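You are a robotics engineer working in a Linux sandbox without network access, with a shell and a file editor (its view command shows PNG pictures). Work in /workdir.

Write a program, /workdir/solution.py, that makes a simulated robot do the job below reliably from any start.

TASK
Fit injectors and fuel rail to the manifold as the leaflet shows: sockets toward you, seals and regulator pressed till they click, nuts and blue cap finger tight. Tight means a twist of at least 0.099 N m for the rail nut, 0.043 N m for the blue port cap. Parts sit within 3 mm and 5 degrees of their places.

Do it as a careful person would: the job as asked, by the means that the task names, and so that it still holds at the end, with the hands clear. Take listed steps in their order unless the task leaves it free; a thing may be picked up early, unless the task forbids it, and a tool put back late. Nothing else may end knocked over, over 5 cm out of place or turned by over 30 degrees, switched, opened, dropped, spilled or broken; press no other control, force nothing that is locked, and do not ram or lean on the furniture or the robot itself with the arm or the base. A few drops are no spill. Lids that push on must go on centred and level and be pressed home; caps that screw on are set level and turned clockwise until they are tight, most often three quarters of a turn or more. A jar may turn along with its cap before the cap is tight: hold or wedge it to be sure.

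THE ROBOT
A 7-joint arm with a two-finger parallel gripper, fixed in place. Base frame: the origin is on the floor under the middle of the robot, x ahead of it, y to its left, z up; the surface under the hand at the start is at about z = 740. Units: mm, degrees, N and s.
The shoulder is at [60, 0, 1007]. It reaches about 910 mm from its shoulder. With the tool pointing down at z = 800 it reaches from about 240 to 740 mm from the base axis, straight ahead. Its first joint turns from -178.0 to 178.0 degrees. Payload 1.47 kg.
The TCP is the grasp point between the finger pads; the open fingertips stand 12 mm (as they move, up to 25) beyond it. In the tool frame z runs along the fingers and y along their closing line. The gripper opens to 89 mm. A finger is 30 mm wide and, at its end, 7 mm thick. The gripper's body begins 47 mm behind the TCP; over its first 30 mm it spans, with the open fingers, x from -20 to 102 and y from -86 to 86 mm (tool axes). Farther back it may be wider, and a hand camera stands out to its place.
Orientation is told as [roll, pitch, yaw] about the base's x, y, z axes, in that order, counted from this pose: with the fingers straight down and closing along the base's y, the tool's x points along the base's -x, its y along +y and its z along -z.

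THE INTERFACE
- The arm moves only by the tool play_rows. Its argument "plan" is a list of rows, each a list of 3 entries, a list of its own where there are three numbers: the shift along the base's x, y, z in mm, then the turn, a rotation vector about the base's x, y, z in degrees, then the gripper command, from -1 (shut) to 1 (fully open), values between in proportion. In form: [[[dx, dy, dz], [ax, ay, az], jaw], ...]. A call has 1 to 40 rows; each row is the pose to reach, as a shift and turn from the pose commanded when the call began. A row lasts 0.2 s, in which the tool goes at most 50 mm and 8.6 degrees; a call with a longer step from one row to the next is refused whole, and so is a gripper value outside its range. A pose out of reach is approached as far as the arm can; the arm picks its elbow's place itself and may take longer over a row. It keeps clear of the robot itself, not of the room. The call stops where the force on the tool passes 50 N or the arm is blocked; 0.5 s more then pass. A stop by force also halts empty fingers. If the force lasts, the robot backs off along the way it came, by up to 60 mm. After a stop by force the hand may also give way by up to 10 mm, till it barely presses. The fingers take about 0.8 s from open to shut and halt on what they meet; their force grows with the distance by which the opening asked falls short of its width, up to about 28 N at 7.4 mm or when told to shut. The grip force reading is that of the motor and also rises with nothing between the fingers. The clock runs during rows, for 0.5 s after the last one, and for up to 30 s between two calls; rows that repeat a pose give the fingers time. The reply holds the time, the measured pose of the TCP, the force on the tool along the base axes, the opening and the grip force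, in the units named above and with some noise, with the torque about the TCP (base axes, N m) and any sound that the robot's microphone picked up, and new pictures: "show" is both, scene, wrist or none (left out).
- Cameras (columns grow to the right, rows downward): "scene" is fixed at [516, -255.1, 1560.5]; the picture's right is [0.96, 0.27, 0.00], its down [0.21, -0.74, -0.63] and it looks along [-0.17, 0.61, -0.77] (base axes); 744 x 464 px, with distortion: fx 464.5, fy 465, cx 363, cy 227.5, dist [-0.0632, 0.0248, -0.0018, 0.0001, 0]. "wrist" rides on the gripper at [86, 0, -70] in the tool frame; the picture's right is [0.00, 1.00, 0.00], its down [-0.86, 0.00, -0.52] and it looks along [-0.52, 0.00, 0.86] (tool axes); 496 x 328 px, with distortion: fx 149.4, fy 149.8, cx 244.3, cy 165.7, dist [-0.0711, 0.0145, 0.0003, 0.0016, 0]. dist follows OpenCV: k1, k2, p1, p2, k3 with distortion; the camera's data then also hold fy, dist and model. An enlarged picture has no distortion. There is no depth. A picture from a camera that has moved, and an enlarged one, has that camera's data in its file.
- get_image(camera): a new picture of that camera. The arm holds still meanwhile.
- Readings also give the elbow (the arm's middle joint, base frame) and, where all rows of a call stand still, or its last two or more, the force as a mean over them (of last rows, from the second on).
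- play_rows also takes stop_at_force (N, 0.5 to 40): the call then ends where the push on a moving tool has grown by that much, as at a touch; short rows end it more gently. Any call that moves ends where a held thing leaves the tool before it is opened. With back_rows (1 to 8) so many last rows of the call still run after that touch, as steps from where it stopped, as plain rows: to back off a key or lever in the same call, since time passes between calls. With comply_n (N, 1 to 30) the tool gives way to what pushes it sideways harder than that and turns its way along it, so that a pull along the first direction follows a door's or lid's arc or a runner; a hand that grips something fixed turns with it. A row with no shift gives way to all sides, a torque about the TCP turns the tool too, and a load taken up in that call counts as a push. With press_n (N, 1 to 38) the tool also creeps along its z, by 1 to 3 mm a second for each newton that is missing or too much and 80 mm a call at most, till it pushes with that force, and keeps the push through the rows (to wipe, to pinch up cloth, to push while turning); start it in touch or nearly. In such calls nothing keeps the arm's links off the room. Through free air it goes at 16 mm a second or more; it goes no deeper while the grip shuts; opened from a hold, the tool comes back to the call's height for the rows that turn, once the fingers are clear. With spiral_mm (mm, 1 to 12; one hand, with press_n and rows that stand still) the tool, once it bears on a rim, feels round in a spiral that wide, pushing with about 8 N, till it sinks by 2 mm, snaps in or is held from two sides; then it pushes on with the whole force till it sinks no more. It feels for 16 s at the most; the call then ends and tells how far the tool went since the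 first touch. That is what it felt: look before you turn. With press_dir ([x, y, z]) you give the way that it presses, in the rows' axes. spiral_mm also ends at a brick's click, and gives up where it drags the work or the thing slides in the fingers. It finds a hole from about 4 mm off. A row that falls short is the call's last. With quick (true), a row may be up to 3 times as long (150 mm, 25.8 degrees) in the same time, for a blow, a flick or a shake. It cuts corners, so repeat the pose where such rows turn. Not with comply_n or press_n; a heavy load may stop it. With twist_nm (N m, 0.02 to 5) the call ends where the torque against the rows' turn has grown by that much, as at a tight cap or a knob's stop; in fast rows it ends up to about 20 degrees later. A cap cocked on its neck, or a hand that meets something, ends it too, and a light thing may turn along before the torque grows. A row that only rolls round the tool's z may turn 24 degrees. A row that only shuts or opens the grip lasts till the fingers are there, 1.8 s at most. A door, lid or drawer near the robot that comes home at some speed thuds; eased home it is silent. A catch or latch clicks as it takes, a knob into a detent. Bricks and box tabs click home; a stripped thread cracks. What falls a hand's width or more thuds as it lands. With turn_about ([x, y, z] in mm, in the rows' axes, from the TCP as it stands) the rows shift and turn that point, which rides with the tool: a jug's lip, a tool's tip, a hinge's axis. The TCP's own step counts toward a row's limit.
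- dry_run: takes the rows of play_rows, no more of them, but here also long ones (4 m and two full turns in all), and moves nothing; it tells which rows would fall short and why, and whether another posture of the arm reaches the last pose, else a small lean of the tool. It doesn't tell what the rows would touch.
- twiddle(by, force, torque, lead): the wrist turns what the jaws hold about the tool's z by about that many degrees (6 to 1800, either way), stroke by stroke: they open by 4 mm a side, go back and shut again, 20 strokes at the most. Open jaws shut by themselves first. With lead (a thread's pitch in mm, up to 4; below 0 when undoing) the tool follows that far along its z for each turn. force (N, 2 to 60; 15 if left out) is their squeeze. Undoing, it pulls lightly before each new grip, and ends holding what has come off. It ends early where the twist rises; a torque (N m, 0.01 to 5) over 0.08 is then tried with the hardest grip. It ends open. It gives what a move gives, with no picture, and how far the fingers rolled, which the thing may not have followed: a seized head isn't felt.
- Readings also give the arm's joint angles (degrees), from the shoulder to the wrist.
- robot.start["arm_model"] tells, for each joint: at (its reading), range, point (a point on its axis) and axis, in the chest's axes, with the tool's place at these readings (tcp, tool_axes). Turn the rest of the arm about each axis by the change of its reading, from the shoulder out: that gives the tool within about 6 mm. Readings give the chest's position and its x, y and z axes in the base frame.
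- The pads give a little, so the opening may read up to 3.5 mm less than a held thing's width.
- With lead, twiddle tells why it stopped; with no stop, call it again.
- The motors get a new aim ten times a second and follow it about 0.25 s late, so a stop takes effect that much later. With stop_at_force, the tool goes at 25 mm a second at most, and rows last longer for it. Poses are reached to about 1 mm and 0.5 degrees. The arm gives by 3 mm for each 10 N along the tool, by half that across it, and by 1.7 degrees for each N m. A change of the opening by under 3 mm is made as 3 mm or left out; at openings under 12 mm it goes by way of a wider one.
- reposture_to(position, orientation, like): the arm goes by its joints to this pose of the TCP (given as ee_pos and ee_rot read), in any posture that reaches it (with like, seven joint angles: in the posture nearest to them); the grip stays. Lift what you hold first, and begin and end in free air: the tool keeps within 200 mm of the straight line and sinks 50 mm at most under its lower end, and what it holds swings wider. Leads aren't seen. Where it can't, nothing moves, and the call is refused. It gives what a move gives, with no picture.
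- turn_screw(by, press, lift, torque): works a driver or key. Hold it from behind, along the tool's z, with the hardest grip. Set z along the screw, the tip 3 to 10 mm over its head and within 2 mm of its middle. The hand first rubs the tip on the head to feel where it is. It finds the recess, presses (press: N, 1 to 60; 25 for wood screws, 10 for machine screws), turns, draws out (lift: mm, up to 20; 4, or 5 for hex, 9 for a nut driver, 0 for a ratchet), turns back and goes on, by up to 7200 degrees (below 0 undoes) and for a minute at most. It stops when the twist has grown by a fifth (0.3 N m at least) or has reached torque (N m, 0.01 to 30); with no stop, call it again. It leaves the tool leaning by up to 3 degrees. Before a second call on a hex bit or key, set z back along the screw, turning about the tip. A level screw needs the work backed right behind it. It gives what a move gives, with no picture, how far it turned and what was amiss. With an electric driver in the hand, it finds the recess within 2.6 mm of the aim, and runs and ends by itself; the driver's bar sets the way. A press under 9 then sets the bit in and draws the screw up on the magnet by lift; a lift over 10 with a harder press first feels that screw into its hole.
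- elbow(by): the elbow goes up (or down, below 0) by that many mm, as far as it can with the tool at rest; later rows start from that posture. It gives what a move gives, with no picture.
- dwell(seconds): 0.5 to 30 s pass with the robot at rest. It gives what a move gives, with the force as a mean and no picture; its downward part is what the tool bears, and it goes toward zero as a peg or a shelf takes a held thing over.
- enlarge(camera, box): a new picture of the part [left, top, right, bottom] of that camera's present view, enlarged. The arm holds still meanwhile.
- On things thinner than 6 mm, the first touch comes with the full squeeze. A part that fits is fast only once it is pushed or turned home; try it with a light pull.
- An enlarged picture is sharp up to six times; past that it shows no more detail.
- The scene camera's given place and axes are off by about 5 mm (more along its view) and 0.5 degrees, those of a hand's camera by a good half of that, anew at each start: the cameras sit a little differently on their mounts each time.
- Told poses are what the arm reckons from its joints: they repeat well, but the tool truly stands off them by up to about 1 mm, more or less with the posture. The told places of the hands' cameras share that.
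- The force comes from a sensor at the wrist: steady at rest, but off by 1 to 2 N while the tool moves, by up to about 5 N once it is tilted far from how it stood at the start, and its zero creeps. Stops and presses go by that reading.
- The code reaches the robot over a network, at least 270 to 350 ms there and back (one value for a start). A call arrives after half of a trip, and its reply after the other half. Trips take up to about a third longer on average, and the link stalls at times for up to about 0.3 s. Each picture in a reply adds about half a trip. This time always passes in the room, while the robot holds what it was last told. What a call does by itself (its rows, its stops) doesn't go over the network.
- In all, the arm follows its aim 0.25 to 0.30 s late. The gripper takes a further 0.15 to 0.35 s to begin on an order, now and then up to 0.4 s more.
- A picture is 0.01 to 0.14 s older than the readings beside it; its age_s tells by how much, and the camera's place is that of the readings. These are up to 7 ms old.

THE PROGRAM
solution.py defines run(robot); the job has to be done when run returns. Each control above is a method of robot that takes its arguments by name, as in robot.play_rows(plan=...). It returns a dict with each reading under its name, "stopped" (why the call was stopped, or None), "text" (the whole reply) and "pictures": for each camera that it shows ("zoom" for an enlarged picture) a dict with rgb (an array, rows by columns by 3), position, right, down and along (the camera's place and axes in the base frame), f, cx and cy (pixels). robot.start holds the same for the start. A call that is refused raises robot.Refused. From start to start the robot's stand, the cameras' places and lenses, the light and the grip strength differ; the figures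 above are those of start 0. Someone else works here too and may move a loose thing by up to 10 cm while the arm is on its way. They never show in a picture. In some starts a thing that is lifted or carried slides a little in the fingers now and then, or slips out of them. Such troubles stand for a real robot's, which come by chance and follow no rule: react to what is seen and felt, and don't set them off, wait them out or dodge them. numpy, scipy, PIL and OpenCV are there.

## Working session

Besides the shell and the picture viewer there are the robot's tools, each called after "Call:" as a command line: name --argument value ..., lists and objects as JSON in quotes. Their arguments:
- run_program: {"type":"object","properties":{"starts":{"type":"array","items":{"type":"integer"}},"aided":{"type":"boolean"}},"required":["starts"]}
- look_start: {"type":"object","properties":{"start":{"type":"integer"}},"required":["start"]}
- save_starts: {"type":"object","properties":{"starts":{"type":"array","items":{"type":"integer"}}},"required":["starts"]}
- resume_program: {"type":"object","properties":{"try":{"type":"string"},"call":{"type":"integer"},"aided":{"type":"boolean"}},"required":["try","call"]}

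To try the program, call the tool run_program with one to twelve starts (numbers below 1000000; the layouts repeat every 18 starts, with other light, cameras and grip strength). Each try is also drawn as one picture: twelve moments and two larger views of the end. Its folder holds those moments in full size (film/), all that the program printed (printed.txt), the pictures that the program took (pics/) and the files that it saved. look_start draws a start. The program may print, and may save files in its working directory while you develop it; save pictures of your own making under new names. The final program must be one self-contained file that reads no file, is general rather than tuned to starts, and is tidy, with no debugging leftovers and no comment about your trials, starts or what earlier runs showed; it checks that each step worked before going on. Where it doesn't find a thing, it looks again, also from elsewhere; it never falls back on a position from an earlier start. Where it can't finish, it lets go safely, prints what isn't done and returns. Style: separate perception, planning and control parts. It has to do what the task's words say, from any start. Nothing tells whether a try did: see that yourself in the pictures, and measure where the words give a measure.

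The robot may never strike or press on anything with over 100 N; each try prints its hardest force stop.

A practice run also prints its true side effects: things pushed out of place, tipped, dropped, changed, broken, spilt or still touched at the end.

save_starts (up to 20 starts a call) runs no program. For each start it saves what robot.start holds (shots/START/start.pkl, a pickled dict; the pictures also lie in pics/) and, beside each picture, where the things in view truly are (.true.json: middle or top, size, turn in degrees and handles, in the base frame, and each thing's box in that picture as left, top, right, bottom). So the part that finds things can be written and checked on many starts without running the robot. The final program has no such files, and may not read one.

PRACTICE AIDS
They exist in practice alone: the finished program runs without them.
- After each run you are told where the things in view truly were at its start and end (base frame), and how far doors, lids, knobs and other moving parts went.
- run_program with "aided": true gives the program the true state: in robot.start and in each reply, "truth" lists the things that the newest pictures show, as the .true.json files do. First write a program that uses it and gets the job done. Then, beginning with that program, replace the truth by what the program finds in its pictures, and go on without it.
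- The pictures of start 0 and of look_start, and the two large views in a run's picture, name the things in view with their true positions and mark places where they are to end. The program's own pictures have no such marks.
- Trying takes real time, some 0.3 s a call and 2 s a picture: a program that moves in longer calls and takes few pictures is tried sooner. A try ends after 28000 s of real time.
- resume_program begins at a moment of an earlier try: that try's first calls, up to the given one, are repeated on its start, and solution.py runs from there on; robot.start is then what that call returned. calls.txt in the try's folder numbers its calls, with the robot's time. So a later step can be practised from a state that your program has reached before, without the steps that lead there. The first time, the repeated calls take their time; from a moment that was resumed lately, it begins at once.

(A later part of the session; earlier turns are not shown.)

```bash
cd /workdir && cat src/10_geometry.py src/20_kit.py
```

```text
"""Fits seals, injectors, spacers, fuel rail, nuts, regulator and port cap to the manifold.

The file has five parts: geometry, the kit's drawings, perception, planning and control.
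Lengths are in mm, angles in degrees, forces in N and torques in N m.
"""
import itertools
import re
from collections import Counter
from contextlib import suppress
from dataclasses import dataclass, field, replace
from functools import cache, cached_property

import cv2
import numpy as np
from scipy.optimize import least_squares
from scipy.spatial.transform import Rotation


# ======================================================================================
# Geometry
# ======================================================================================

UP = np.array([0.0, 0.0, 1.0])


def turn(rotation_vector):
    return Rotation.from_rotvec(np.asarray(rotation_vector, float), degrees=True).as_matrix()


def turn_between(start, end):
    """The rotation vector that takes one orientation to another."""
    return Rotation.from_matrix(end @ start.T).as_rotvec(degrees=True)


def wrapped(angle, period=360.0):
    return (angle + period / 2) % period - period / 2


def unit(vectors):
    return vectors / (np.linalg.norm(vectors, axis=-1, keepdims=True) + 1e-12)


def bearing(vector):
    return float(np.degrees(np.arctan2(vector[1], vector[0])))


class Pose:
    """A place and an orientation. `a @ b` chains poses, `a @ points` carries points along."""

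    def __init__(self, place=(0, 0, 0), axes=None):
        self.place = np.array(place, float)
        self.axes = np.eye(3) if axes is None else np.array(axes, float)

    @staticmethod
    def of(x=0.0, y=0.0, z=0.0, rx=0.0, ry=0.0, rz=0.0):
        return Pose((x, y, z), turn((rx, ry, rz)))

    def __matmul__(self, other):
        if isinstance(other, Pose):
            return Pose(self @ other.place, self.axes @ other.axes)
        return np.asarray(other, float) @ self.axes.T + self.place

    def inverse(self):
        return Pose(-self.place @ self.axes, self.axes.T)

    def shifted(self, shift):
        return Pose(self.place + shift, self.axes)

    def raised(self, height):
        return self.shifted(height * UP)

    def at_height(self, height):
        return self.raised(height - self.place[2])

    def near(self, other):
        return np.linalg.norm(self.place - other.place) < 6 and np.linalg.norm(turn_between(self.axes, other.axes)) < 25

    @property
    def heading(self):
        return bearing(self.axes[:, 0])

    @property
    def lean(self):
        return float(np.degrees(np.arccos(np.clip(self.axes[2, 2], -1, 1))))


def circle(radius, height, count=48, centre=(0.0, 0.0)):
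    """Points on a level circle, and the tangents there."""
    angles = np.arange(count) * 2 * np.pi / count
    cos, sin = np.cos(angles), np.sin(angles)
    points = np.stack([centre[0] + radius * cos, centre[1] + radius * sin, np.full(count, height)], 1)
    return points, np.stack([-sin, cos, np.zeros(count)], 1)


def line(start, end, spacing=1.0):
    """Points on a straight line, and the tangents there."""
    start, end = np.array(start, float), np.array(end, float)
    count = max(1, int(round(np.linalg.norm(end - start) / spacing)))
    points = start + np.outer((np.arange(count) + 0.5) / count, end - start)
    return points, np.tile(unit(end - start), (count, 1))


def joined(curves):
    points, tangents = zip(*curves)
    return np.concatenate(points), np.concatenate(tangents)


class Lathe:
    """A solid of revolution about z, given by the (radius, height) corners of its section."""

    CELL = 0.1

    def __init__(self, *section, centre=(0.0, 0.0), plain=()):
        """`plain` lists the heights of corners that show as no edge from above."""
        self.section = np.array(section, float)
        self.centre = np.array([*centre, 0.0])
        self.plain = plain
        self.radius = self.section[:, 0].max()
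        self.foot, self.top = self.section[:, 1].min(), self.section[:, 1].max()
        cells = np.round((self.section - [0, self.foot]) / self.CELL).astype(np.int32) + [0, 1]
        filled = np.zeros((cells[:, 1].max() + 2, cells[:, 0].max() + 2), np.uint8)
        cv2.fillPoly(filled, [cells], 1)
        self.filled = cv2.erode(filled, np.ones((3, 3), np.uint8)).astype(bool)

    def contains(self, points):
        points = points - self.centre
        column = np.round(np.hypot(points[..., 0], points[..., 1]) / self.CELL).astype(int)
        row = np.round((points[..., 2] - self.foot) / self.CELL).astype(int) + 1
        rows, columns = self.filled.shape
        return self.filled[np.clip(row, 0, rows - 1), np.minimum(column, columns - 1)]

    def curves(self, eye):
        """The corners' circles and the flanks' outlines as they appear from `eye`."""
        eye = eye - self.centre
        curves = [circle(r, z, int(np.clip(6 * r, 24, 64)), self.centre)
                  for r, z in self.section if r > 0 and (z not in self.plain or eye[2] < z)]
        distance, toward = np.hypot(eye[0], eye[1]), np.arctan2(eye[1], eye[0])
        for (r0, z0), (r1, z1) in zip(self.section, self.section[1:]):
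            if z1 - z0 < 1.5 or r0 == 0:
                continue
            reach = r0 - (r1 - r0) / (z1 - z0) * (z0 - eye[2])
            if abs(reach) < 0.95 * distance:
                for angle in toward + np.array([-1, 1]) * np.arccos(reach / distance):
                    out = np.array([np.cos(angle), np.sin(angle), 0.0])
                    curves.append(line(self.centre + r0 * out + z0 * UP, self.centre + r1 * out + z1 * UP))
        return curves


class Prism:
    """A convex polygon drawn out along z; `pose` sets it in its part."""

    def __init__(self, corners, foot, top, pose=None):
        self.corners, self.foot, self.top = np.array(corners, float), foot, top
        self.pose = pose or Pose()
        sides = unit(np.roll(self.corners, -1, 0) - self.corners)
        self.normals = np.stack([sides[:, 1], -sides[:, 0]], 1)
        self.offsets = (self.normals * self.corners).sum(1)

    @staticmethod
    def box(x, y, z, pose=None):
        return Prism([(x[0], y[0]), (x[1], y[0]), (x[1], y[1]), (x[0], y[1])], *z, pose)

    @staticmethod
    def hexagon(across_flats, foot, top, pose=None):
        angles = np.radians(30 + 60 * np.arange(6))
        return Prism(np.stack([np.cos(angles), np.sin(angles)], 1) * across_flats / np.sqrt(3), foot, top, pose)

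    def contains(self, points):
        points = self.pose.inverse() @ points
        inside = (points[..., :2] @ self.normals.T < self.offsets - 0.1).all(-1)
        return inside & (points[..., 2] > self.foot + 0.1) & (points[..., 2] < self.top - 0.1)

    def rim(self, height):
        return [line((*a, height), (*b, height)) for a, b in zip(self.corners, np.roll(self.corners, -1, 0))]

    def curves(self, eye):
        curves = self.rim(self.foot) + self.rim(self.top) + [line((*a, self.foot), (*a, self.top)) for a in self.corners]
        return [(self.pose @ points, tangents @ self.pose.axes.T) for points, tangents in curves]


class Shape:
    """A part's solids with further edges on them; `screens` hide edges and show none of their own."""

    SIGHT_STEPS = np.concatenate([np.arange(0.4, 6, 0.4), np.arange(6, 70, 1.5)])

    def __init__(self, *solids, edges=(), screens=()):
        self.solids, self.edges, self.screens = list(solids), list(edges), list(screens)

    def outline(self, eye, blocked=None):
        """The edge points that can be seen from `eye`, and the tangents there."""
        points, tangents = joined(self.edges + [c for solid in self.solids for c in solid.curves(eye)])
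        sight = points[:, None] + self.SIGHT_STEPS[:, None] * unit(eye - points)[:, None]
        hidden = np.zeros(len(points), bool) if blocked is None else blocked(sight).any(1)
        for solid in self.solids + self.screens:
            hidden |= solid.contains(sight).any(1)
        return points[~hidden], tangents[~hidden]


class Posed:
    """A shape set at a pose in another frame, and squeezed along that frame's y to a share of its width."""

    def __init__(self, shape, pose, share=1.0):
        self.shape, self.pose, self.scale = shape, pose, np.array([1.0, share, 1.0])

    def outline(self, eye, blocked=None):
        hides = None if blocked is None else lambda sight: blocked(self.pose @ sight * self.scale)
        points, tangents = self.shape.outline(self.pose.inverse() @ (eye / self.scale), hides)
        return self.pose @ points * self.scale, tangents @ self.pose.axes.T * self.scale


@dataclass
class Block:
    """A box that something takes up. With a radius it is grown sideways, so that a point becomes a post."""
    x: tuple
    y: tuple
    z: tuple
    radius: float = 0.0
    pose: Pose = field(default_factory=Pose)

    @staticmethod
    def post(radius, foot, top, x=0.0, y=0.0):
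        return Block((x, x), (y, y), (foot, top), radius)

    @staticmethod
    def pipe(radius, start, end):
        """A post that lies level."""
        span = np.subtract(end, start)
        return Block.post(radius, 0, np.linalg.norm(span)).carried(Pose.of(*start, rz=bearing(span)) @ Pose.of(ry=90))

    @cached_property
    def heights(self):
        """How low and how high it reaches."""
        spans, slopes = np.array([self.x, self.y, self.z], float), self.pose.axes[2]
        half = np.abs(slopes) @ np.ptp(spans, axis=1) / 2 + self.radius * np.hypot(*slopes[:2])
        return (self.pose @ spans.mean(1))[2] + np.array([-half, half])

    def carried(self, pose):
        return replace(self, pose=pose @ self.pose)

    def distance(self, points):
        """How far the points are outside the block; below zero for those inside."""
        def combined(a, b):
            return np.hypot(np.maximum(a, 0), np.maximum(b, 0)) + np.minimum(np.maximum(a, b), 0)

        spans = np.array([self.x, self.y, self.z], float)
        beyond = np.abs(self.pose.inverse() @ points - spans.mean(1)) - np.ptp(spans, axis=1) / 2
        return combined(combined(beyond[..., 0], beyond[..., 1]) - self.radius, beyond[..., 2])

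    def covers(self, points, margin=0.0):
        """Which of the points lie straight over or under the block."""
        levels = np.linspace(*self.heights, 3 if self.pose.lean < 5 else 7)[1:-1]
        return np.any([self.distance(points * (1, 1, 0) + level * UP) < margin for level in levels], axis=0)

    def skin(self, spacing=6.0):
        """Points all over the block's surface."""
        core = np.array([self.x, self.y, self.z], float)
        spans = core + np.outer([1, 1, 0], [-self.radius, self.radius])
        steps = [np.linspace(low, high, int(np.ceil((high - low) / spacing)) + 1) for low, high in spans]
        points = np.stack(np.meshgrid(*steps), -1).reshape(-1, 3)
        points = points[(points[..., None] == spans).any((1, 2))]
        inner = np.clip(points, *core.T)
        reach = np.minimum(np.linalg.norm(points - inner, axis=1, keepdims=True), self.radius)
        return self.pose @ (inner + reach * unit(points - inner))


def gaps_between(blocks, points):
    """For each block, the least distance to any of the points."""
    return np.array([block.distance(points).min() for block in blocks])


def screen_of(blocks, margin=0.0):
    """A function that tells which points lie deeper than the margin in one of the blocks."""
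    def blocked(points):
        middle = points.reshape(-1, 3).mean(0)
        reach = np.linalg.norm(points - middle, axis=-1).max()
        inside = np.zeros(points.shape[:-1], bool)
        for block in blocks:
            if block.distance(middle) < reach:
                inside |= block.distance(points) < -margin
        return inside
    return blocked


# ======================================================================================
# Drawings of the kit and the hand
#
# The manifold's frame has its origin on the board, under the middle of the row of seats,
# with x along that row and y away from the robot. A part's origin is the middle of its foot.
# ======================================================================================

TABLE_HEIGHT = 740.0
BOARD_THICKNESS = 14.0
SEAT_XS, SEAT_TOP = (-126, -42, 42, 126), 61.6
STUD_XS, STUD_Y, STUD_TOP = (-84, 84), 26.0, 153.0
PORT_X, SOCKET_X, RAIL_HOME = -136.0, 136.0, 109.0

BOARD = Block((-290, 290), (-118, 127), (-BOARD_THICKNESS, 0))
TABLE = Block((-900, 900), (-900, 900), (-200, -BOARD_THICKNESS))
FOOTPRINT = Block((-150, 150), (-32, 98), (0, SEAT_TOP))
PLENUM_Y, PLENUM_TOP = 64, 68
MANIFOLD = [
    Block((-150, 150), (-36, -27), (0, 52)),
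    Block.pipe(33, (-150, PLENUM_Y, 35), (150, PLENUM_Y, 35)), Block.pipe(25, (-158, PLENUM_Y, 35), (160, PLENUM_Y, 35)),
    *[Block.pipe(19, (x, -27, 28), (x, 45, 28)) for x in SEAT_XS], *[Block.post(14.7, 30, SEAT_TOP, x) for x in SEAT_XS],
]
STUD_POSTS = [Block.post(radius, 0, top, x, STUD_Y) for x in STUD_XS for radius, top in ((11, 106), (4, STUD_TOP))]
HOLDERS = [
    Block((-279, -249), (-64, 116), (0, 18)), Block((240, 284), (53, 97), (0, 10)),
    *[Block.post(6.5, 0, 10, x, -90) for x in (-126, 126)], *[Block.post(3.5, 0, 10, 205, y) for y in (50, 100)],
    *[Block(x, y, (0, 8)) for x in ((-167, -156), (156, 167)) for y in ((-29, -6), (63, 87))],
    *[Block(x, y, (0, 8)) for x in ((-150, -126), (126, 150)) for y in ((-47, -37), (98, 106))],
]
LEAFLET = [Block((-120, 430), (0.45 * top - 18, 250), (0, top), pose=Pose.of(-260, 170, -14, rz=15.7))
           for top in range(40, 321, 40)]
GROUND = [TABLE, BOARD]
FIXTURES = [*GROUND, *MANIFOLD, *STUD_POSTS, *HOLDERS, *LEAFLET]
SPARE_SPOTS = [*[(x, y, 0) for x in (-255, -210, 210, 255) for y in (-88, -55, -20, 20, 60, 100)],
               *[(x, -88, 0) for x in (-80, -40, 40, 80)]]


def threaded_pin(length, top=0.0, centre=(0.0, 0.0)):
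    section = (0, -length), (4, -length), (4, -2.6), (2.6, 0), (0, 0)
    return Lathe(*np.add(section, (0, top)), centre=centre, plain=(top - length,))


def port_solids(top=0.0, x=0.0):
    return [threaded_pin(10, top, (x, 0)), Prism.hexagon(12.3, top - 14, top - 10, Pose((x, 0, 0)))]


def socket_solid(top=0.0, x=0.0):
    section = (0, -10), (12.75, -10), (12.75, -0.5), (12.3, 0), (7.5, 0), (6.1, -1.3), (6.1, -8), (0, -8)
    return Lathe(*np.add(section, (0, top)), centre=(x, 0), plain=(top - 8,))


def ear_solid(x):
    arc = circle(11, 0, 10, (0, STUD_Y))[0][:6, :2]
    return Prism(np.array([(-13.2, 9), (13.2, 9), *arc]) + (x, 0), 27, 32)


def rail_shape():
    lengthwise = Pose(axes=[[0, 0, 1], [1, 0, 0], [0, 1, 0]])
    section = [(-10, 14), (10, 14), (10, 29.7), (8.2, 31.5), (-8.2, 31.5), (-10, 29.7)]
    return Shape(Prism(section, -154, 154, lengthwise), *map(ear_solid, STUD_XS), *port_solids(46, PORT_X),
                 socket_solid(41.3, SOCKET_X), edges=EAR_HOLES)


EAR_HOLES = [circle(4.5, 32, 32, (x, STUD_Y)) for x in STUD_XS]
RAIL_EARS = Shape(edges=EAR_HOLES + [edge for x in STUD_XS for edge in ear_solid(x).rim(32)[1:]])

# Landmarks that show where parts go; the origin of each is the middle of its top.
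SEAT = Shape(edges=[circle(radius, 0, 64) for radius in (14.65, 12.15)])
STUD = Shape(threaded_pin(11))
PORT = Shape(*port_solids())
SOCKET = Shape(socket_solid())
SEAT_ROW = Shape(edges=[circle(radius, SEAT_TOP, 32, (x, 0)) for x in SEAT_XS for radius in (14.65, 12.15)])


@dataclass
class Repose:
    """A way for a part to rest on a level surface."""
    pose: Pose                  # of the part, from the point on the surface under the middle of its face
    height: float               # of its face
    turns: range                # the headings at which it looks different

    @property
    def fallen(self):
        """Whether the part is on neither of its ends."""
        return 1 < self.pose.lean < 179


@dataclass(eq=False)
class Part:
    name: str
    shape: Shape
    bulk: list                  # blocks that it takes up
    tint: str                   # the colour of its face
    face: Block                 # what it shows from above, at the block's top
    width: float                # between the fingers
    grip_height: float          # of the fingertips above its foot
    waists: list                # the heights, and its widths there, at which it can be gripped from the side
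    sway: float                 # how far it may lean and still fall back on its foot
    tumbles: list               # the leans, and rolls about its axis, at which it rests other than upright
    hole: float = 0.0           # the radius of the hole in its face
    grip_turns: tuple = ()      # the tool's headings against its own at which it can be gripped; any, if none
    keyed: bool = False         # whether it has to face one way in its place
    flips: bool = False         # whether it is the same either way up
    soft: bool = False
    grain: float = 1.0          # how finely to look for its face
    contrast: float = 0.9       # how much its face stands out, from 0 to 1

    @property
    def top(self):
        return max(block.z[1] for block in self.bulk)

    @property
    def face_height(self):
        return self.face.z[1]

    @cached_property
    def skin(self):
        return np.concatenate([block.skin() for block in self.bulk])

    @cached_property
    def reposes(self):
        reposes = [Repose(Pose(), self.face_height, range(0, 360 if self.keyed else 60 if self.grip_turns else 1, 10))]
        for lean, roll in self.tumbles:
            pose = Pose.of(ry=lean) @ Pose.of(z=-np.mean(self.face.z), rz=roll)
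            pose = pose.raised(-min(block.carried(pose).heights[0] for block in self.bulk))
            turns = reposes[0].turns if lean == 180 else range(0, 180 if self.flips else 360, 10)
            reposes.append(Repose(pose, (pose @ (np.mean(self.face.z) * UP))[2] + self.width / 4, turns))
        return reposes


SEAL = Part(
    "seal", Shape(Lathe((7.1, 0), (10, 0), (11, 1), (11, 11), (10.1, 12), (8.6, 12), (7.1, 10.5), plain=(0,))),
    [Block.post(11, 0, 12)], "black", Block.post(11, 0, 12),
    width=22, grip_height=5.3, waists=[(6, 22)], sway=40, tumbles=[(90, 0), (180, 0)], hole=7, soft=True)
INJECTOR = Part(
    "injector",
    Shape(Lathe((0, 0), (5, 0), (6.5, 2), (6.5, 15.999), (10, 16), (10, 29.5), (10.5, 29.501), (10.5, 46.8), (8, 50),
                (6, 50.001), (6, 60.5), (7.2, 61.5), (7.2, 63), (6, 64), (6, 68), (0, 68), plain=(2, 15.999)),
          Prism.box((-7.5, 7.5), (0, 22), (-4.1, 4.1), Pose.of(0, -21.2, 45.4, rx=-28))),
    [Block.post(6.5, 0, 68), Block.post(10.5, 16, 50),
     Block((-7.5, 7.5), (0, 22), (-4.1, 4.1), pose=Pose.of(0, -21.2, 45.4, rx=-28))],
    "yellow", Block.post(10.5, 33, 45), width=21, grip_height=35.5, waists=[(62, 14), (24, 20), (7, 13)], sway=0,
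    tumbles=[(90, 8), (90, 172), (90, -90), (66, 90)], grip_turns=(90,), keyed=True, contrast=0.4)
SPACER = Part(
    "spacer", Shape(Lathe((4.4, 0), (9, 0), (9, 29.4), (8.5, 30), (5.6, 30), (4.4, 28.7))),
    [Block.post(9, 0, 30)], "cream", Block.post(9, 0, 30),
    width=18, grip_height=14, waists=[(22, 18), (8, 18)], sway=15, tumbles=[(90, 0)], hole=5, flips=True)
RAIL = Part(
    "rail", rail_shape(),
    [Block((-154, 154), (-10, 10), (14, 32)), Block((-180, -154), (-6, 6), (17, 29)),
     Block.post(4, 32, 46, PORT_X), Block.post(13, 32, 41, SOCKET_X),
     *[Block.post(10, 0, 14, x) for x in SEAT_XS], *[Block((x - 12, x + 12), (10, 37), (27, 32)) for x in STUD_XS]],
    "red", Block((-154, 154), (-10, 10), (14, 31.5)),
    width=20, grip_height=11.3, waists=[(23, 20)], sway=0, tumbles=[], grip_turns=(0, 180), keyed=True, grain=2.5)
NUT_BODY = Prism.hexagon(12.95, 0.8, 10)
NUT = Part(
    "nut", Shape(Lathe((0, 0), (7.87, 0), (7.87, 0.8), (0, 0.8), plain=(0,)), screens=[NUT_BODY],
                 edges=[circle(4.1, 11, 40), circle(4.1, 0, 40), *Prism.hexagon(11.4, 10, 11).rim(11),
                        *NUT_BODY.rim(10), *NUT_BODY.rim(1.7)]),
    [Block.post(7.2, 0, 11)], "steel", Block.post(6.2, 0, 11), width=13, grip_height=3.5, waists=[(5.5, 14)], sway=30,
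    tumbles=[(90, 0), (180, 0)], hole=4.2, grip_turns=(30, 90, 150, -30, -90, -150))
REGULATOR = Part(
    "regulator", Shape(Lathe((0, 0), (5, 0), (6, 1), (6, 7.999), (15, 8), (17, 10.5), (17, 19.5), (18.9, 20),
                             (18.9, 22.1), (17, 22.7), (17, 34), (13, 38), (2.5, 38.001), (2.5, 48), (0, 48))),
    [Block.post(6, 0, 8), Block.post(18, 10, 35), Block.post(13, 35, 38), Block.post(2.5, 38, 48)],
    "gold", Block.post(18, 14, 32),
    width=35, grip_height=22, waists=[(24, 35)], sway=0, tumbles=[(38, 0), (90, 0), (137, 0)])
CAP = Part(
    "blue cap", Shape(Lathe((0, 9), (4, 9), (4, 0), (7.4, 0), (7.4, 15), (0, 15), plain=(9,))),
    [Block.post(8, 0, 15)], "blue", Block.post(8, 2, 13),
    width=16, grip_height=5.2, waists=[(7.5, 16)], sway=30, tumbles=[(90, 0), (180, 0)])


@dataclass
class Snap:
    """A push fit: the fingertips, this far open, press on the part at this height above its foot."""
    opening: float
    height: float


@dataclass
class Thread:
    pitch: float
    torque: float


@dataclass(eq=False)
class Slot:
    name: str
    part: Part
    home: tuple                 # where the part's foot ends, in the manifold's frame
    landmark: Shape
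    marks: list                 # where the landmarks are, in the manifold's frame
    entry: float                # how far above home the foot is when the part starts to go on
    rest: float = 0.0           # how far above home it comes to rest before it is pressed or screwed
    fastening: Snap | Thread | None = None


# The leaflet's steps, in its order.
SLOTS = [
    *[Slot(f"seal {n}", SEAL, (x, 0, 58), SEAT, [(x, 0, SEAT_TOP)], 4, 1, Snap(0, 12))
      for n, x in enumerate(SEAT_XS, 1)],
    *[Slot(f"injector {n}", INJECTOR, (x, 0, 54), SEAL.shape, [(x, 0, 58)], 16) for n, x in enumerate(SEAT_XS, 1)],
    *[Slot(f"spacer {n}", SPACER, (x, STUD_Y, 106), STUD, [(x, STUD_Y, STUD_TOP)], 47)
      for n, x in enumerate(STUD_XS, 1)],
    Slot("rail", RAIL, (0, 0, RAIL_HOME), STUD, [(x, STUD_Y, STUD_TOP) for x in STUD_XS], 17),
    *[Slot(f"nut {n}", NUT, (x, STUD_Y, 141), STUD, [(x, STUD_Y, STUD_TOP)], 12, 7.5, Thread(1.25, 0.15))
      for n, x in enumerate(STUD_XS, 1)],
    Slot("regulator", REGULATOR, (SOCKET_X, 0, 142), SOCKET, [(SOCKET_X, 0, RAIL_HOME + 41.3)], 9, 1, Snap(11, 38)),
    Slot("blue cap", CAP, (PORT_X, 0, 145.5), PORT, [(PORT_X, 0, RAIL_HOME + 46)], 10, 3, Thread(1.0, 0.065)),
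]

# Where the hand camera is told to sit in the tool's frame, and the tool's axes when it points down.
CAMERA_PLACE = np.array([86.0, 0.0, -70.0])
TOOL_DOWN = np.diag([-1.0, 1.0, -1.0])
FULL_OPENING, FINGER_ROOM, FINGER_HALF_WIDTH = 89.0, 12.0, 15.0
SHOULDER = np.array([60.0, 0.0, 1007.0])
WRIST_BEHIND, WRIST_ASIDE = 247.0, 76.0
HAND = [Block((-22, 22), (-58, 58), (-110, -47)), Block((22, 70), (-15, 15), (-100, -65)),
        Block((70, 105), (-17, 17), (-87, -50))]
WRIST = [Block.post(46, -200, -110), Block.post(115, -290, -200)]
LEAST_STRETCH, MOST_STRETCH, MOST_WRIST_ANGLE, MOST_PITCH = 150.0, 628.0, 150.0, 60


def fingertip_reach(opening):
    """How far the fingertips stand beyond the TCP."""
    return float(np.interp(opening, [0, 13, 22, 35, 45, 60, 89], [24, 24.8, 25.2, 24.3, 23.2, 20.9, 11.7]))


def finger_blocks(opening):
    """What the fingers take up, in the tool's frame."""
    tip, half = fingertip_reach(opening), opening / 2
    sections = [(7.5, (tip - 14, tip)), (14, (tip - 40, tip - 14)), (28, (tip - 55, tip - 40)), (41, (-47, tip - 55))]
    return [Block((-FINGER_HALF_WIDTH, FINGER_HALF_WIDTH), y, z) for thickness, z in sections
            for y in ((half, half + thickness), (-half - thickness, -half))]
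```

```bash
cd /workdir && cat src/30_view.py src/35_find.py
```

```text
# ======================================================================================
# Perception
# ======================================================================================

class View:
    """A picture with its camera. `mount` corrects the camera's told pose, and `grey` is how it shows grey things."""

    DIRECTIONS = 16

    def __init__(self, picture, mount=None, grey=1.0):
        self.picture, self.rgb, self.grey = picture, picture["rgb"], grey
        axes = np.array([picture["right"], picture["down"], picture["along"]], float).T
        self.told = Pose(picture["position"], Rotation.from_matrix(axes).as_matrix())
        self.camera = self.told @ (mount or Pose())
        self.focal = np.array([picture["f"], picture.get("fy", picture["f"])], float)
        self.centre = np.array([picture["cx"], picture["cy"]], float)
        self.distortion = picture.get("dist")
        self._slopes = self._edge_maps = None

    def reduced(self, factor):
        """The same view with its pixels merged, `factor` by `factor`."""
        if factor < 2:
            return self
        height, width = np.array(self.rgb.shape[:2]) // factor
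        rgb = cv2.resize(self.rgb[:height * factor, :width * factor], (width, height), interpolation=cv2.INTER_AREA)
        (f, fy), (cx, cy) = self.focal / factor, (self.centre + 0.5) / factor - 0.5
        return View(dict(self.picture, rgb=rgb, f=f, fy=fy, cx=cx, cy=cy), self.told.inverse() @ self.camera, self.grey)

    def project(self, points):
        local = (np.asarray(points, float) - self.camera.place) @ self.camera.axes
        flat = local[..., :2] / np.maximum(local[..., 2:], 1e-3)
        if self.distortion is not None:
            k1, k2, p1, p2, k3 = self.distortion
            x, y = flat[..., 0], flat[..., 1]
            r2 = np.minimum(x * x + y * y, 5.0)
            scale = 1 + r2 * (k1 + r2 * (k2 + r2 * k3))
            flat = np.stack([x * scale + 2 * p1 * x * y + p2 * (r2 + 2 * x * x),
                             y * scale + p1 * (r2 + 2 * y * y) + 2 * p2 * x * y], -1)
        return flat * self.focal + self.centre

    def shows(self, pixels, margin=2):
        height, width = self.rgb.shape[:2]
        return ((pixels >= margin) & (pixels < np.array([width, height]) - 1 - margin)).all(-1)

    def pixels_per_mm(self, point):
        return self.focal[0] / max((self.camera.inverse() @ point)[2], 1.0)

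    @staticmethod
    def sample(image, pixels):
        flat = pixels.reshape(-1, pixels.shape[-2], 2).astype(np.float32)
        values = cv2.remap(image, flat[..., 0], flat[..., 1], cv2.INTER_LINEAR)
        return values.reshape(*pixels.shape[:-1], -1)

    def colours(self, points):
        """The colours at these points; black outside the picture."""
        return self.sample(self.rgb, self.project(points)).astype(float) / self.grey

    @property
    def slopes(self):
        """The picture's gradients along its columns and rows, in units of its grain."""
        if self._slopes is None:
            smooth = cv2.GaussianBlur(np.sqrt(self.rgb.astype(np.float32) + 6), (0, 0), 0.9)
            slopes = [cv2.Sobel(smooth, cv2.CV_32F, *order, ksize=1) for order in ((1, 0), (0, 1))]
            grain = np.percentile(np.linalg.norm(slopes[0], axis=2), 40) + 0.02
            self._slopes = [slope / np.float32(grain) for slope in slopes]
        return self._slopes

    def edge_strength(self, pixels, normals):
        """How much more the colour changes across an edge with these normals than along it."""
        du, dv = (self.sample(slope, pixels) for slope in self.slopes)
        across = np.linalg.norm(du * normals[..., :1] + dv * normals[..., 1:], axis=-1)
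        along = np.linalg.norm(dv * normals[..., :1] - du * normals[..., 1:], axis=-1)
        return across, along

    @property
    def edge_maps(self):
        """For each of some directions, a map from 0 to 1 of the edges with that normal."""
        if self._edge_maps is None:
            du, dv = self.slopes
            uu, uv, vv = (du * du).sum(2), (du * dv).sum(2), (dv * dv).sum(2)
            maps = []
            for angle in np.arange(self.DIRECTIONS) * np.pi / self.DIRECTIONS:
                cos, sin = np.float32(np.cos(angle)), np.float32(np.sin(angle))
                across = np.maximum(uu * cos * cos + 2 * uv * cos * sin + vv * sin * sin, 0)
                excess = np.maximum(np.sqrt(across) - np.sqrt(np.maximum(uu + vv - across, 0)) - 0.5, 0)
                edges = excess / (excess + 4)
                edges[[0, -1]] = edges[:, [0, -1]] = 0
                maps.append(edges)
            self._edge_maps = np.array(maps)
        return self._edge_maps


@dataclass
class Sighting:
    """A shape's fitted pose, with the share of its edges that were found there."""
    pose: Pose
    view: View
    support: float = 0.0
    evidence: float = 0.0   # grows with the edges that were found and shrinks with those that were not


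def projected_outline(view, shape, pose, blocked=None):
    """The shape's edge points that the view shows: in the shape's frame, as pixels, and their normals."""
    hides = None if blocked is None else lambda sight: blocked(pose @ sight)
    points, tangents = shape.outline(pose.inverse() @ view.camera.place, hides)
    pixels = view.project(pose @ points)
    along = unit(view.project(pose @ (points + 0.05 * tangents)) - pixels)
    return points, pixels, np.stack([along[:, 1], -along[:, 0]], 1)


def slide_outline(view, shape, pose, shifts, blocked=None):
    """How well the shape's outline lies on the picture's edges at each of these shifts."""
    points, pixels, normals = projected_outline(view, shape, pose, blocked)
    shown = np.flatnonzero(view.shows(pixels))
    if len(shown) < 10:
        return np.zeros(len(shifts))
    shown = shown[::max(1, len(shown) // 250)]
    points, normals = pose @ points[shown], normals[shown]
    direction = np.round(np.arctan2(normals[:, 1], normals[:, 0]) / np.pi * View.DIRECTIONS)
    direction = direction.astype(int) % View.DIRECTIONS
    maps, scores = view.edge_maps, []
    for batch in np.array_split(shifts, len(shifts) // 2000 + 1):
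        pixels = np.round(view.project(points + batch[:, None])).astype(int)
        columns = np.clip(pixels[..., 0], 0, maps.shape[2] - 1)
        rows = np.clip(pixels[..., 1], 0, maps.shape[1] - 1)
        scores.append(maps[direction, rows, columns].mean(1))
    return np.concatenate(scores)


def search(view, shape, guesses, reach, blocked=None):
    """The best pose among the guesses, each slid by up to `reach` along its own axes."""
    best, best_score = guesses[0], -1.0
    for guess in guesses:
        step = 1.2 / view.pixels_per_mm(guess.place)
        steps = [np.linspace(-r, r, 2 * int(np.ceil(r / step)) + 1) for r in reach]
        shifts = np.stack(np.meshgrid(*steps), -1).reshape(-1, 3) @ guess.axes.T
        scores = slide_outline(view, shape, guess, shifts, blocked)
        if scores.max() > best_score:
            best, best_score = guess.shifted(shifts[scores.argmax()]), scores.max()
    return best


def nearest_edges(view, pixels, normals, reach):
    """Along each normal: the offset of the strongest edge within reach, and whether it is a clear one."""
    offsets = np.arange(-reach, reach + 0.01, 0.25)
    across, along = view.edge_strength(pixels + offsets[:, None, None] * normals, normals)
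    peak, index = across.argmax(0), np.arange(len(pixels))
    strength = across[peak, index]
    clear = (peak > 0) & (peak < len(offsets) - 1) & (strength > 2.5) & (strength > 1.6 * along[peak, index])
    weights = np.maximum(across - 0.7 * strength, 0) * (np.abs(offsets[:, None] - offsets[peak]) < 1.6)
    return (weights * offsets[:, None]).sum(0) / (weights.sum(0) + 1e-9), clear


def refine(views, shape, pose, freedom, blocked=None):
    """Fits the pose to the edges in the views. `freedom` tells how far each of x, y, z, rx, ry, rz may go."""
    freedom = np.array(freedom, float)
    free, start, values = freedom > 0, pose, np.zeros(6)

    def posed(free_values):
        values[free] = free_values
        return start @ Pose.of(*values)

    for reach in (3.0, 2.5, 2.0, 2.0):
        matches, shown, close = [], 0, 0
        for view in views:
            points, pixels, normals = projected_outline(view, shape, pose, blocked)
            inside = view.shows(pixels, 4)
            if inside.sum() < 25:
                return Sighting(pose, views[0])
            points, pixels, normals = points[inside], pixels[inside], normals[inside]
            offsets, clear = nearest_edges(view, pixels, normals, reach)
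            matches.append((view, points[clear], (pixels + offsets[:, None] * normals)[clear], normals[clear]))
            shown += len(points)
            close += np.sum(clear & (np.abs(offsets) < 1.0))

        def misfit(free_values):
            moved = posed(free_values)
            gaps = [((v.project(moved @ p) - edges) * n).sum(1) for v, p, edges, n in matches]
            return np.concatenate(gaps + [0.5 * free_values / freedom[free]])

        pose = posed(least_squares(misfit, values[free], loss="cauchy", f_scale=0.5, max_nfev=12).x)
    return Sighting(pose, views[0], close / shown, close - 0.4 * (shown - close))


def locate(view, shape, guesses, reach, freedom=(3, 3, 0, 0, 0, 0), blocked=None):
    return refine([view], shape, search(view, shape, guesses, reach, blocked), freedom, blocked)


# Colours as (log red/green, log green/blue), how far each of the two may stray,
# and the least and most brightness against the picture's median.
TINTS = {
    "wood": ((0.24, 0.36), (0.10, 0.13), (0.3, 9)),
    "grey": ((0.0, 0.03), (0.09, 0.12), (0.3, 9)),
    "steel": ((0.01, 0.04), (0.07, 0.08), (0.6, 9)),
    "cream": ((0.045, 0.12), (0.06, 0.06), (1.0, 9)),
    "black": ((0.06, 0.08), (0.13, 0.14), (0.05, 0.68)),
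    "yellow": ((0.17, 1.25), (0.09, 0.28), (0.5, 9)),
    "gold": ((0.215, 0.85), (0.09, 0.17), (0.4, 9)),
    "red": ((1.03, -0.02), (0.3, 0.15), (0.3, 9)),
    "blue": ((-0.24, -0.47), (0.12, 0.13), (0.6, 9)),
}
LEAST_KIT_SCORE = 0.42
LEAST_CONTRAST = 0.16
LEAST_SUPPORT = 0.33
SURE_SUPPORT = 0.6
SURE_EVIDENCE = 25.0


def tint_match(view, points, name):
    """From 0 to 1: how well the picture's colours at the points match the tint, whatever the light."""
    middle, spread, (darkest, brightest) = TINTS[name]
    colours = view.colours(points).astype(np.float32)
    logs = np.log(colours + 8)
    stray = (logs[..., :2] - logs[..., 1:] - np.float32(middle)) / np.float32(spread)
    brightness = colours.max(-1) / np.median(view.rgb.max(-1))
    return np.exp(-0.5 * (stray ** 2).sum(-1)) * ((brightness > darkest) & (brightness < brightest))


def level_grid(xs, ys, height):
    return np.stack(np.meshgrid(xs, ys, [height]), -1)[:, :, 0]


def contrast_kernel(inside, outside):
    return (inside / inside.sum() - outside / outside.sum()).astype(np.float32)


def find_kit(view):
    """The manifold's rough pose, as a grey block on a wooden board; None if nothing fits that well."""
    cell, board_top = 6.0, TABLE_HEIGHT + BOARD_THICKNESS
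    axis, window = np.arange(-960, 960, cell), np.arange(-60, 61) * cell
    maps = [(tint_match(view, level_grid(axis, axis, board_top + height), name) > 0.25).astype(np.float32)
            for name, height in (("wood", 0), ("grey", 45))]
    best, best_score = None, LEAST_KIT_SCORE
    for heading in range(0, 360, 2):
        points = Pose.of(rz=-heading) @ level_grid(window, window, 0)
        board, manifold = BOARD.covers(points), FOOTPRINT.covers(points)
        bare, around = board & ~manifold, BOARD.covers(points, 30) & ~board
        kernels = contrast_kernel(bare, around), contrast_kernel(manifold, bare)
        scores = sum(cv2.filter2D(m, -1, k) for m, k in zip(maps, kernels)) / 2
        row, column = np.unravel_index(scores.argmax(), scores.shape)
        if scores[row, column] > best_score:
            best, best_score = Pose.of(axis[column], axis[row], board_top, rz=heading), scores[row, column]
    return best


def find_seat_row(view, rough):
    guesses = [rough @ Pose.of(z=z, rz=rz) for z in (0, -8, 8) for rz in np.arange(-4, 4.1, 1.0)]
    return locate(view, SEAT_ROW, guesses, (35, 35, 0), (3, 3, 5, 0, 0, 2))


def grey_of(view, manifold):
    """The colour in which the view shows the manifold's grey, at a brightness of 1."""
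    patch = level_grid(range(-140, 141, 5), range(PLENUM_Y - 15, PLENUM_Y + 15, 5), PLENUM_TOP)
    colours = view.colours(manifold @ patch).reshape(-1, 3) + 1
    return np.median(colours / colours[:, 1:2], axis=0)


def fit_mount(sightings):
    """From sightings of one landmark in several tool poses: the camera's true mount and the landmark's place."""
    first = sightings[0].pose.place
    pixels = [sighting.view.project(sighting.pose.place) for sighting in sightings]

    def misfit(values):
        place, gaps = first + values[6:], []
        for sighting, pixel in zip(sightings, pixels):
            view = sighting.view
            view.camera = view.told @ Pose.of(*values[:6])
            gaps.append((view.project(place) - pixel) / view.pixels_per_mm(place) / 0.15)
        return np.concatenate(gaps + [values[:6] / [2, 2, 2, 0.3, 0.3, 0.3]])

    values = least_squares(misfit, np.zeros(9), loss="soft_l1", f_scale=2).x
    return Pose.of(*values[:6]), first + values[6:]


def calibrate_mount(views, seat):
    """From views of one seat: the camera's true mount, the seat's place, and how many views bear these out."""
    mount, clear = Pose(), []
    for reach, heights in ((18, (0, -5, 5)), (2, (0,)), (1, (0,))):
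        guesses = [seat.raised(height) for height in heights]
        sightings = [locate(view, SEAT, guesses, (reach, reach, 0), (3, 3, 5, 0, 0, 0)) for view in views]
        clear = [sighting for sighting in sightings if sighting.support > 0.55]
        if len(clear) < 4:
            break
        mount, place = fit_mount(clear)
        seat = Pose(place, seat.axes)
        for view in views:
            view.camera = view.told @ mount
    return mount, seat.place, len(clear)


def face_kernel(part, heading):
    """Weights on a level grid that reward the part's tint on its face and nowhere round it."""
    size = int((part.face.x[1] + part.face.radius + 10) / part.grain)
    points = Pose.of(rz=-heading) @ level_grid(*[np.arange(-size, size + 1) * part.grain] * 2, 0)
    face = part.face.covers(points) & (np.linalg.norm(points[..., :2], axis=-1) >= part.hole)
    return contrast_kernel(face, part.face.covers(points, 9) & ~part.face.covers(points, 3))


def tinted_spots(view, part, middle, reach):
    """Poses within reach of the middle at which the part's face seems to show, and how much it stands out there."""
    axis = np.arange(-reach, reach, part.grain)
    match = tint_match(view, middle @ level_grid(axis, axis, part.face_height), part.tint)
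    headings = range(0, 180, 2) if part is RAIL else [0]
    kernels = [face_kernel(part, heading) for heading in headings]
    scores = np.array([cv2.filter2D(match, -1, kernel, borderType=cv2.BORDER_CONSTANT) for kernel in kernels])
    best = scores.max(0)
    peaks = (best > LEAST_CONTRAST) & (best == cv2.dilate(best, np.ones(kernels[0].shape, np.uint8)))
    return [(middle @ Pose.of(axis[column], axis[row], part.face_height, rz=headings[scores[:, row, column].argmax()]),
             float(best[row, column])) for row, column in np.argwhere(peaks)]


def spots_under(view, face, height, manifold):
    """Poses on the ground, and on the manifold, over which a face of this height would show where `face` does."""
    sight, levels = face.place - view.camera.place, np.arange(PLENUM_TOP, -BOARD_THICKNESS - 1.0, -1)
    rises = manifold.place[2] + levels + height - face.place[2]
    spots = face.place + np.outer(rises / sight[2], sight) - height * UP
    hits = [screen_of(blocks, -0.1)(manifold.inverse() @ spots) for blocks in (GROUND, MANIFOLD)]
    return [Pose(spots[hit.argmax()], face.axes) for hit in hits if hit.any()]


def in_plain_view(view, shape, pose, blocked):
    """Whether the picture holds nearly all of the shape, with little in front of it."""
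    whole = projected_outline(view, shape, pose)[1]
    return view.shows(projected_outline(view, shape, pose, blocked)[1]).sum() > 0.7 * len(whole)


def identify(view, part, fallen, face, manifold, blocked, reach=6.0):
    """Sightings of the part whose face shows near `face`, one for each way in which it may stand, or have fallen.

    The likeliest comes first.
    """
    coarse = view.reduced(int(view.pixels_per_mm(face.place) / 1.2))
    sightings, slide = [], reach * part.grain * (1 - UP)
    for repose in (repose for repose in part.reposes if repose.fallen == fallen):
        shape = Posed(part.shape, repose.pose)
        turns = [half + angle for half in (0, 180) for angle in (-1.5, 0, 1.5)] if part is RAIL else repose.turns
        freedom = (3, 3, 0, 0, 0, 10 * (len(turns) > 1))
        for spot in spots_under(view, face, repose.height, manifold):
            if in_plain_view(view, shape, spot, blocked):
                guesses = [spot @ Pose.of(rz=angle) for angle in turns]
                sighting = max((locate(coarse, shape, guesses[first:first + 6], slide, freedom, blocked)
                                for first in range(0, len(guesses), 6)), key=lambda sighting: sighting.evidence)
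                if coarse is not view:
                    sighting = locate(view, shape, [sighting.pose], (1, 1, 0), freedom, blocked)
                sightings.append(replace(sighting, pose=sighting.pose @ repose.pose))
    return sorted(sightings, key=lambda sighting: -sighting.evidence * (1 + (sighting.pose.lean < 1)))


def find_on_slot(view, slot, pose, blocked):
    """Sightings of the slot's part near this pose: as deep in as it rests, and only just entered."""
    part = slot.part
    turns = [0] if part is RAIL else part.reposes[0].turns
    return [locate(view, part.shape, [pose.raised(height) @ Pose.of(rz=angle) for angle in turns], (6, 6, 0),
                   (3, 3, 0, 0, 0, 10 * bool(part.grip_turns)), blocked) for height in (0, slot.entry - slot.rest)]


def measure(views, part, roughs, blocked, may_lean):
    """The part's pose from two views, starting from rough sightings in the first; None if it is not borne out."""
    fits = []
    for rough in (sighting.pose for sighting in roughs):
        sight = views[0].camera.place - rough @ (part.top / 2 * UP)
        rises = np.outer(np.arange(-3, 16, 0.5), sight / sight[2])
        propped = rough.shifted(rises[slide_outline(views[1], part.shape, rough, rises, blocked).argmax()])
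        tilt = 3 * (1 < rough.lean < 179 or (may_lean and part.top > 20))
        freedom = (3, 3, 2, tilt, tilt, 5 * bool(part.grip_turns))
        fits += [refine(views, part.shape, pose, freedom, blocked) for pose in (rough, propped)]
    best = max(fits, key=lambda sighting: sighting.evidence, default=None)
    return best if best and best.support > LEAST_SUPPORT else None


def recognise(views, part, face, manifold, blocked):
    """From two views, the pose of a loose part whose face is thought to be near `face`; None if it is not there."""
    roughs, best = [], None
    for fallen in (False, True):
        roughs += identify(views[0], part, fallen, face, manifold, blocked, 10.0)[:3]
        best = measure(views, part, roughs, blocked, may_lean=False)
        if best and best.support > SURE_SUPPORT:
            break
    return best


def find_loose(view, middle, part, fallen, manifold, blocked):
    """Sightings of the parts of this kind round the middle; the evidence for each counts its tint in."""
    sightings = []
    for face, contrast in tinted_spots(view, part, middle, 230):
        for sighting in identify(view, part, fallen, face, manifold, blocked)[:1]:
            if sighting.support > LEAST_SUPPORT:
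                weight = min(contrast / part.contrast, 1) ** 2
                sightings.append(replace(sighting, evidence=weight * sighting.evidence))
    return sightings


def locate_load(view, tool, part, held, opening):
    """Fits a part, last known at the pose `held` in the tool's frame, to the view of it between the fingers.

    One view tells little of the distance, so a slide across the fingers is believed only where it fits far better.
    """
    pads = Pose((fingertip_reach(opening) - 5) * UP)
    fingers = screen_of([block.carried(tool) for block in finger_blocks(opening + 1)])
    tilt = 4 * (part.top > 20)
    guesses = [tool @ pads @ Pose.of(ry=angle) for angle in range(-2 * tilt, 2 * tilt + 1, 2)]
    if part is RAIL:
        shape = Posed(RAIL_EARS, pads.inverse() @ held)
        best = locate(view, shape, guesses, (5, 1, 0), (2, 0.5, 0, 0, tilt, 0), fingers)
    else:
        shares = {1.0, min(opening / part.width, 1.0)} if part.soft else {1.0}
        shapes = [Posed(part.shape, pads.inverse() @ held, share) for share in shares]
        fits = [(locate(view, shape, guesses, (0, 1, 6), (0, 0.5, 2, 0, tilt, 0), fingers), shape) for shape in shapes]
        best, shape = max(fits, key=lambda fit: fit[0].support)
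        across = refine([view], shape, best.pose, (2, 0.5, 2, 0, tilt, 0), fingers)
        if across.support > best.support + 0.12:
            best = across
    return replace(best, pose=tool.inverse() @ best.pose @ shape.pose)
```

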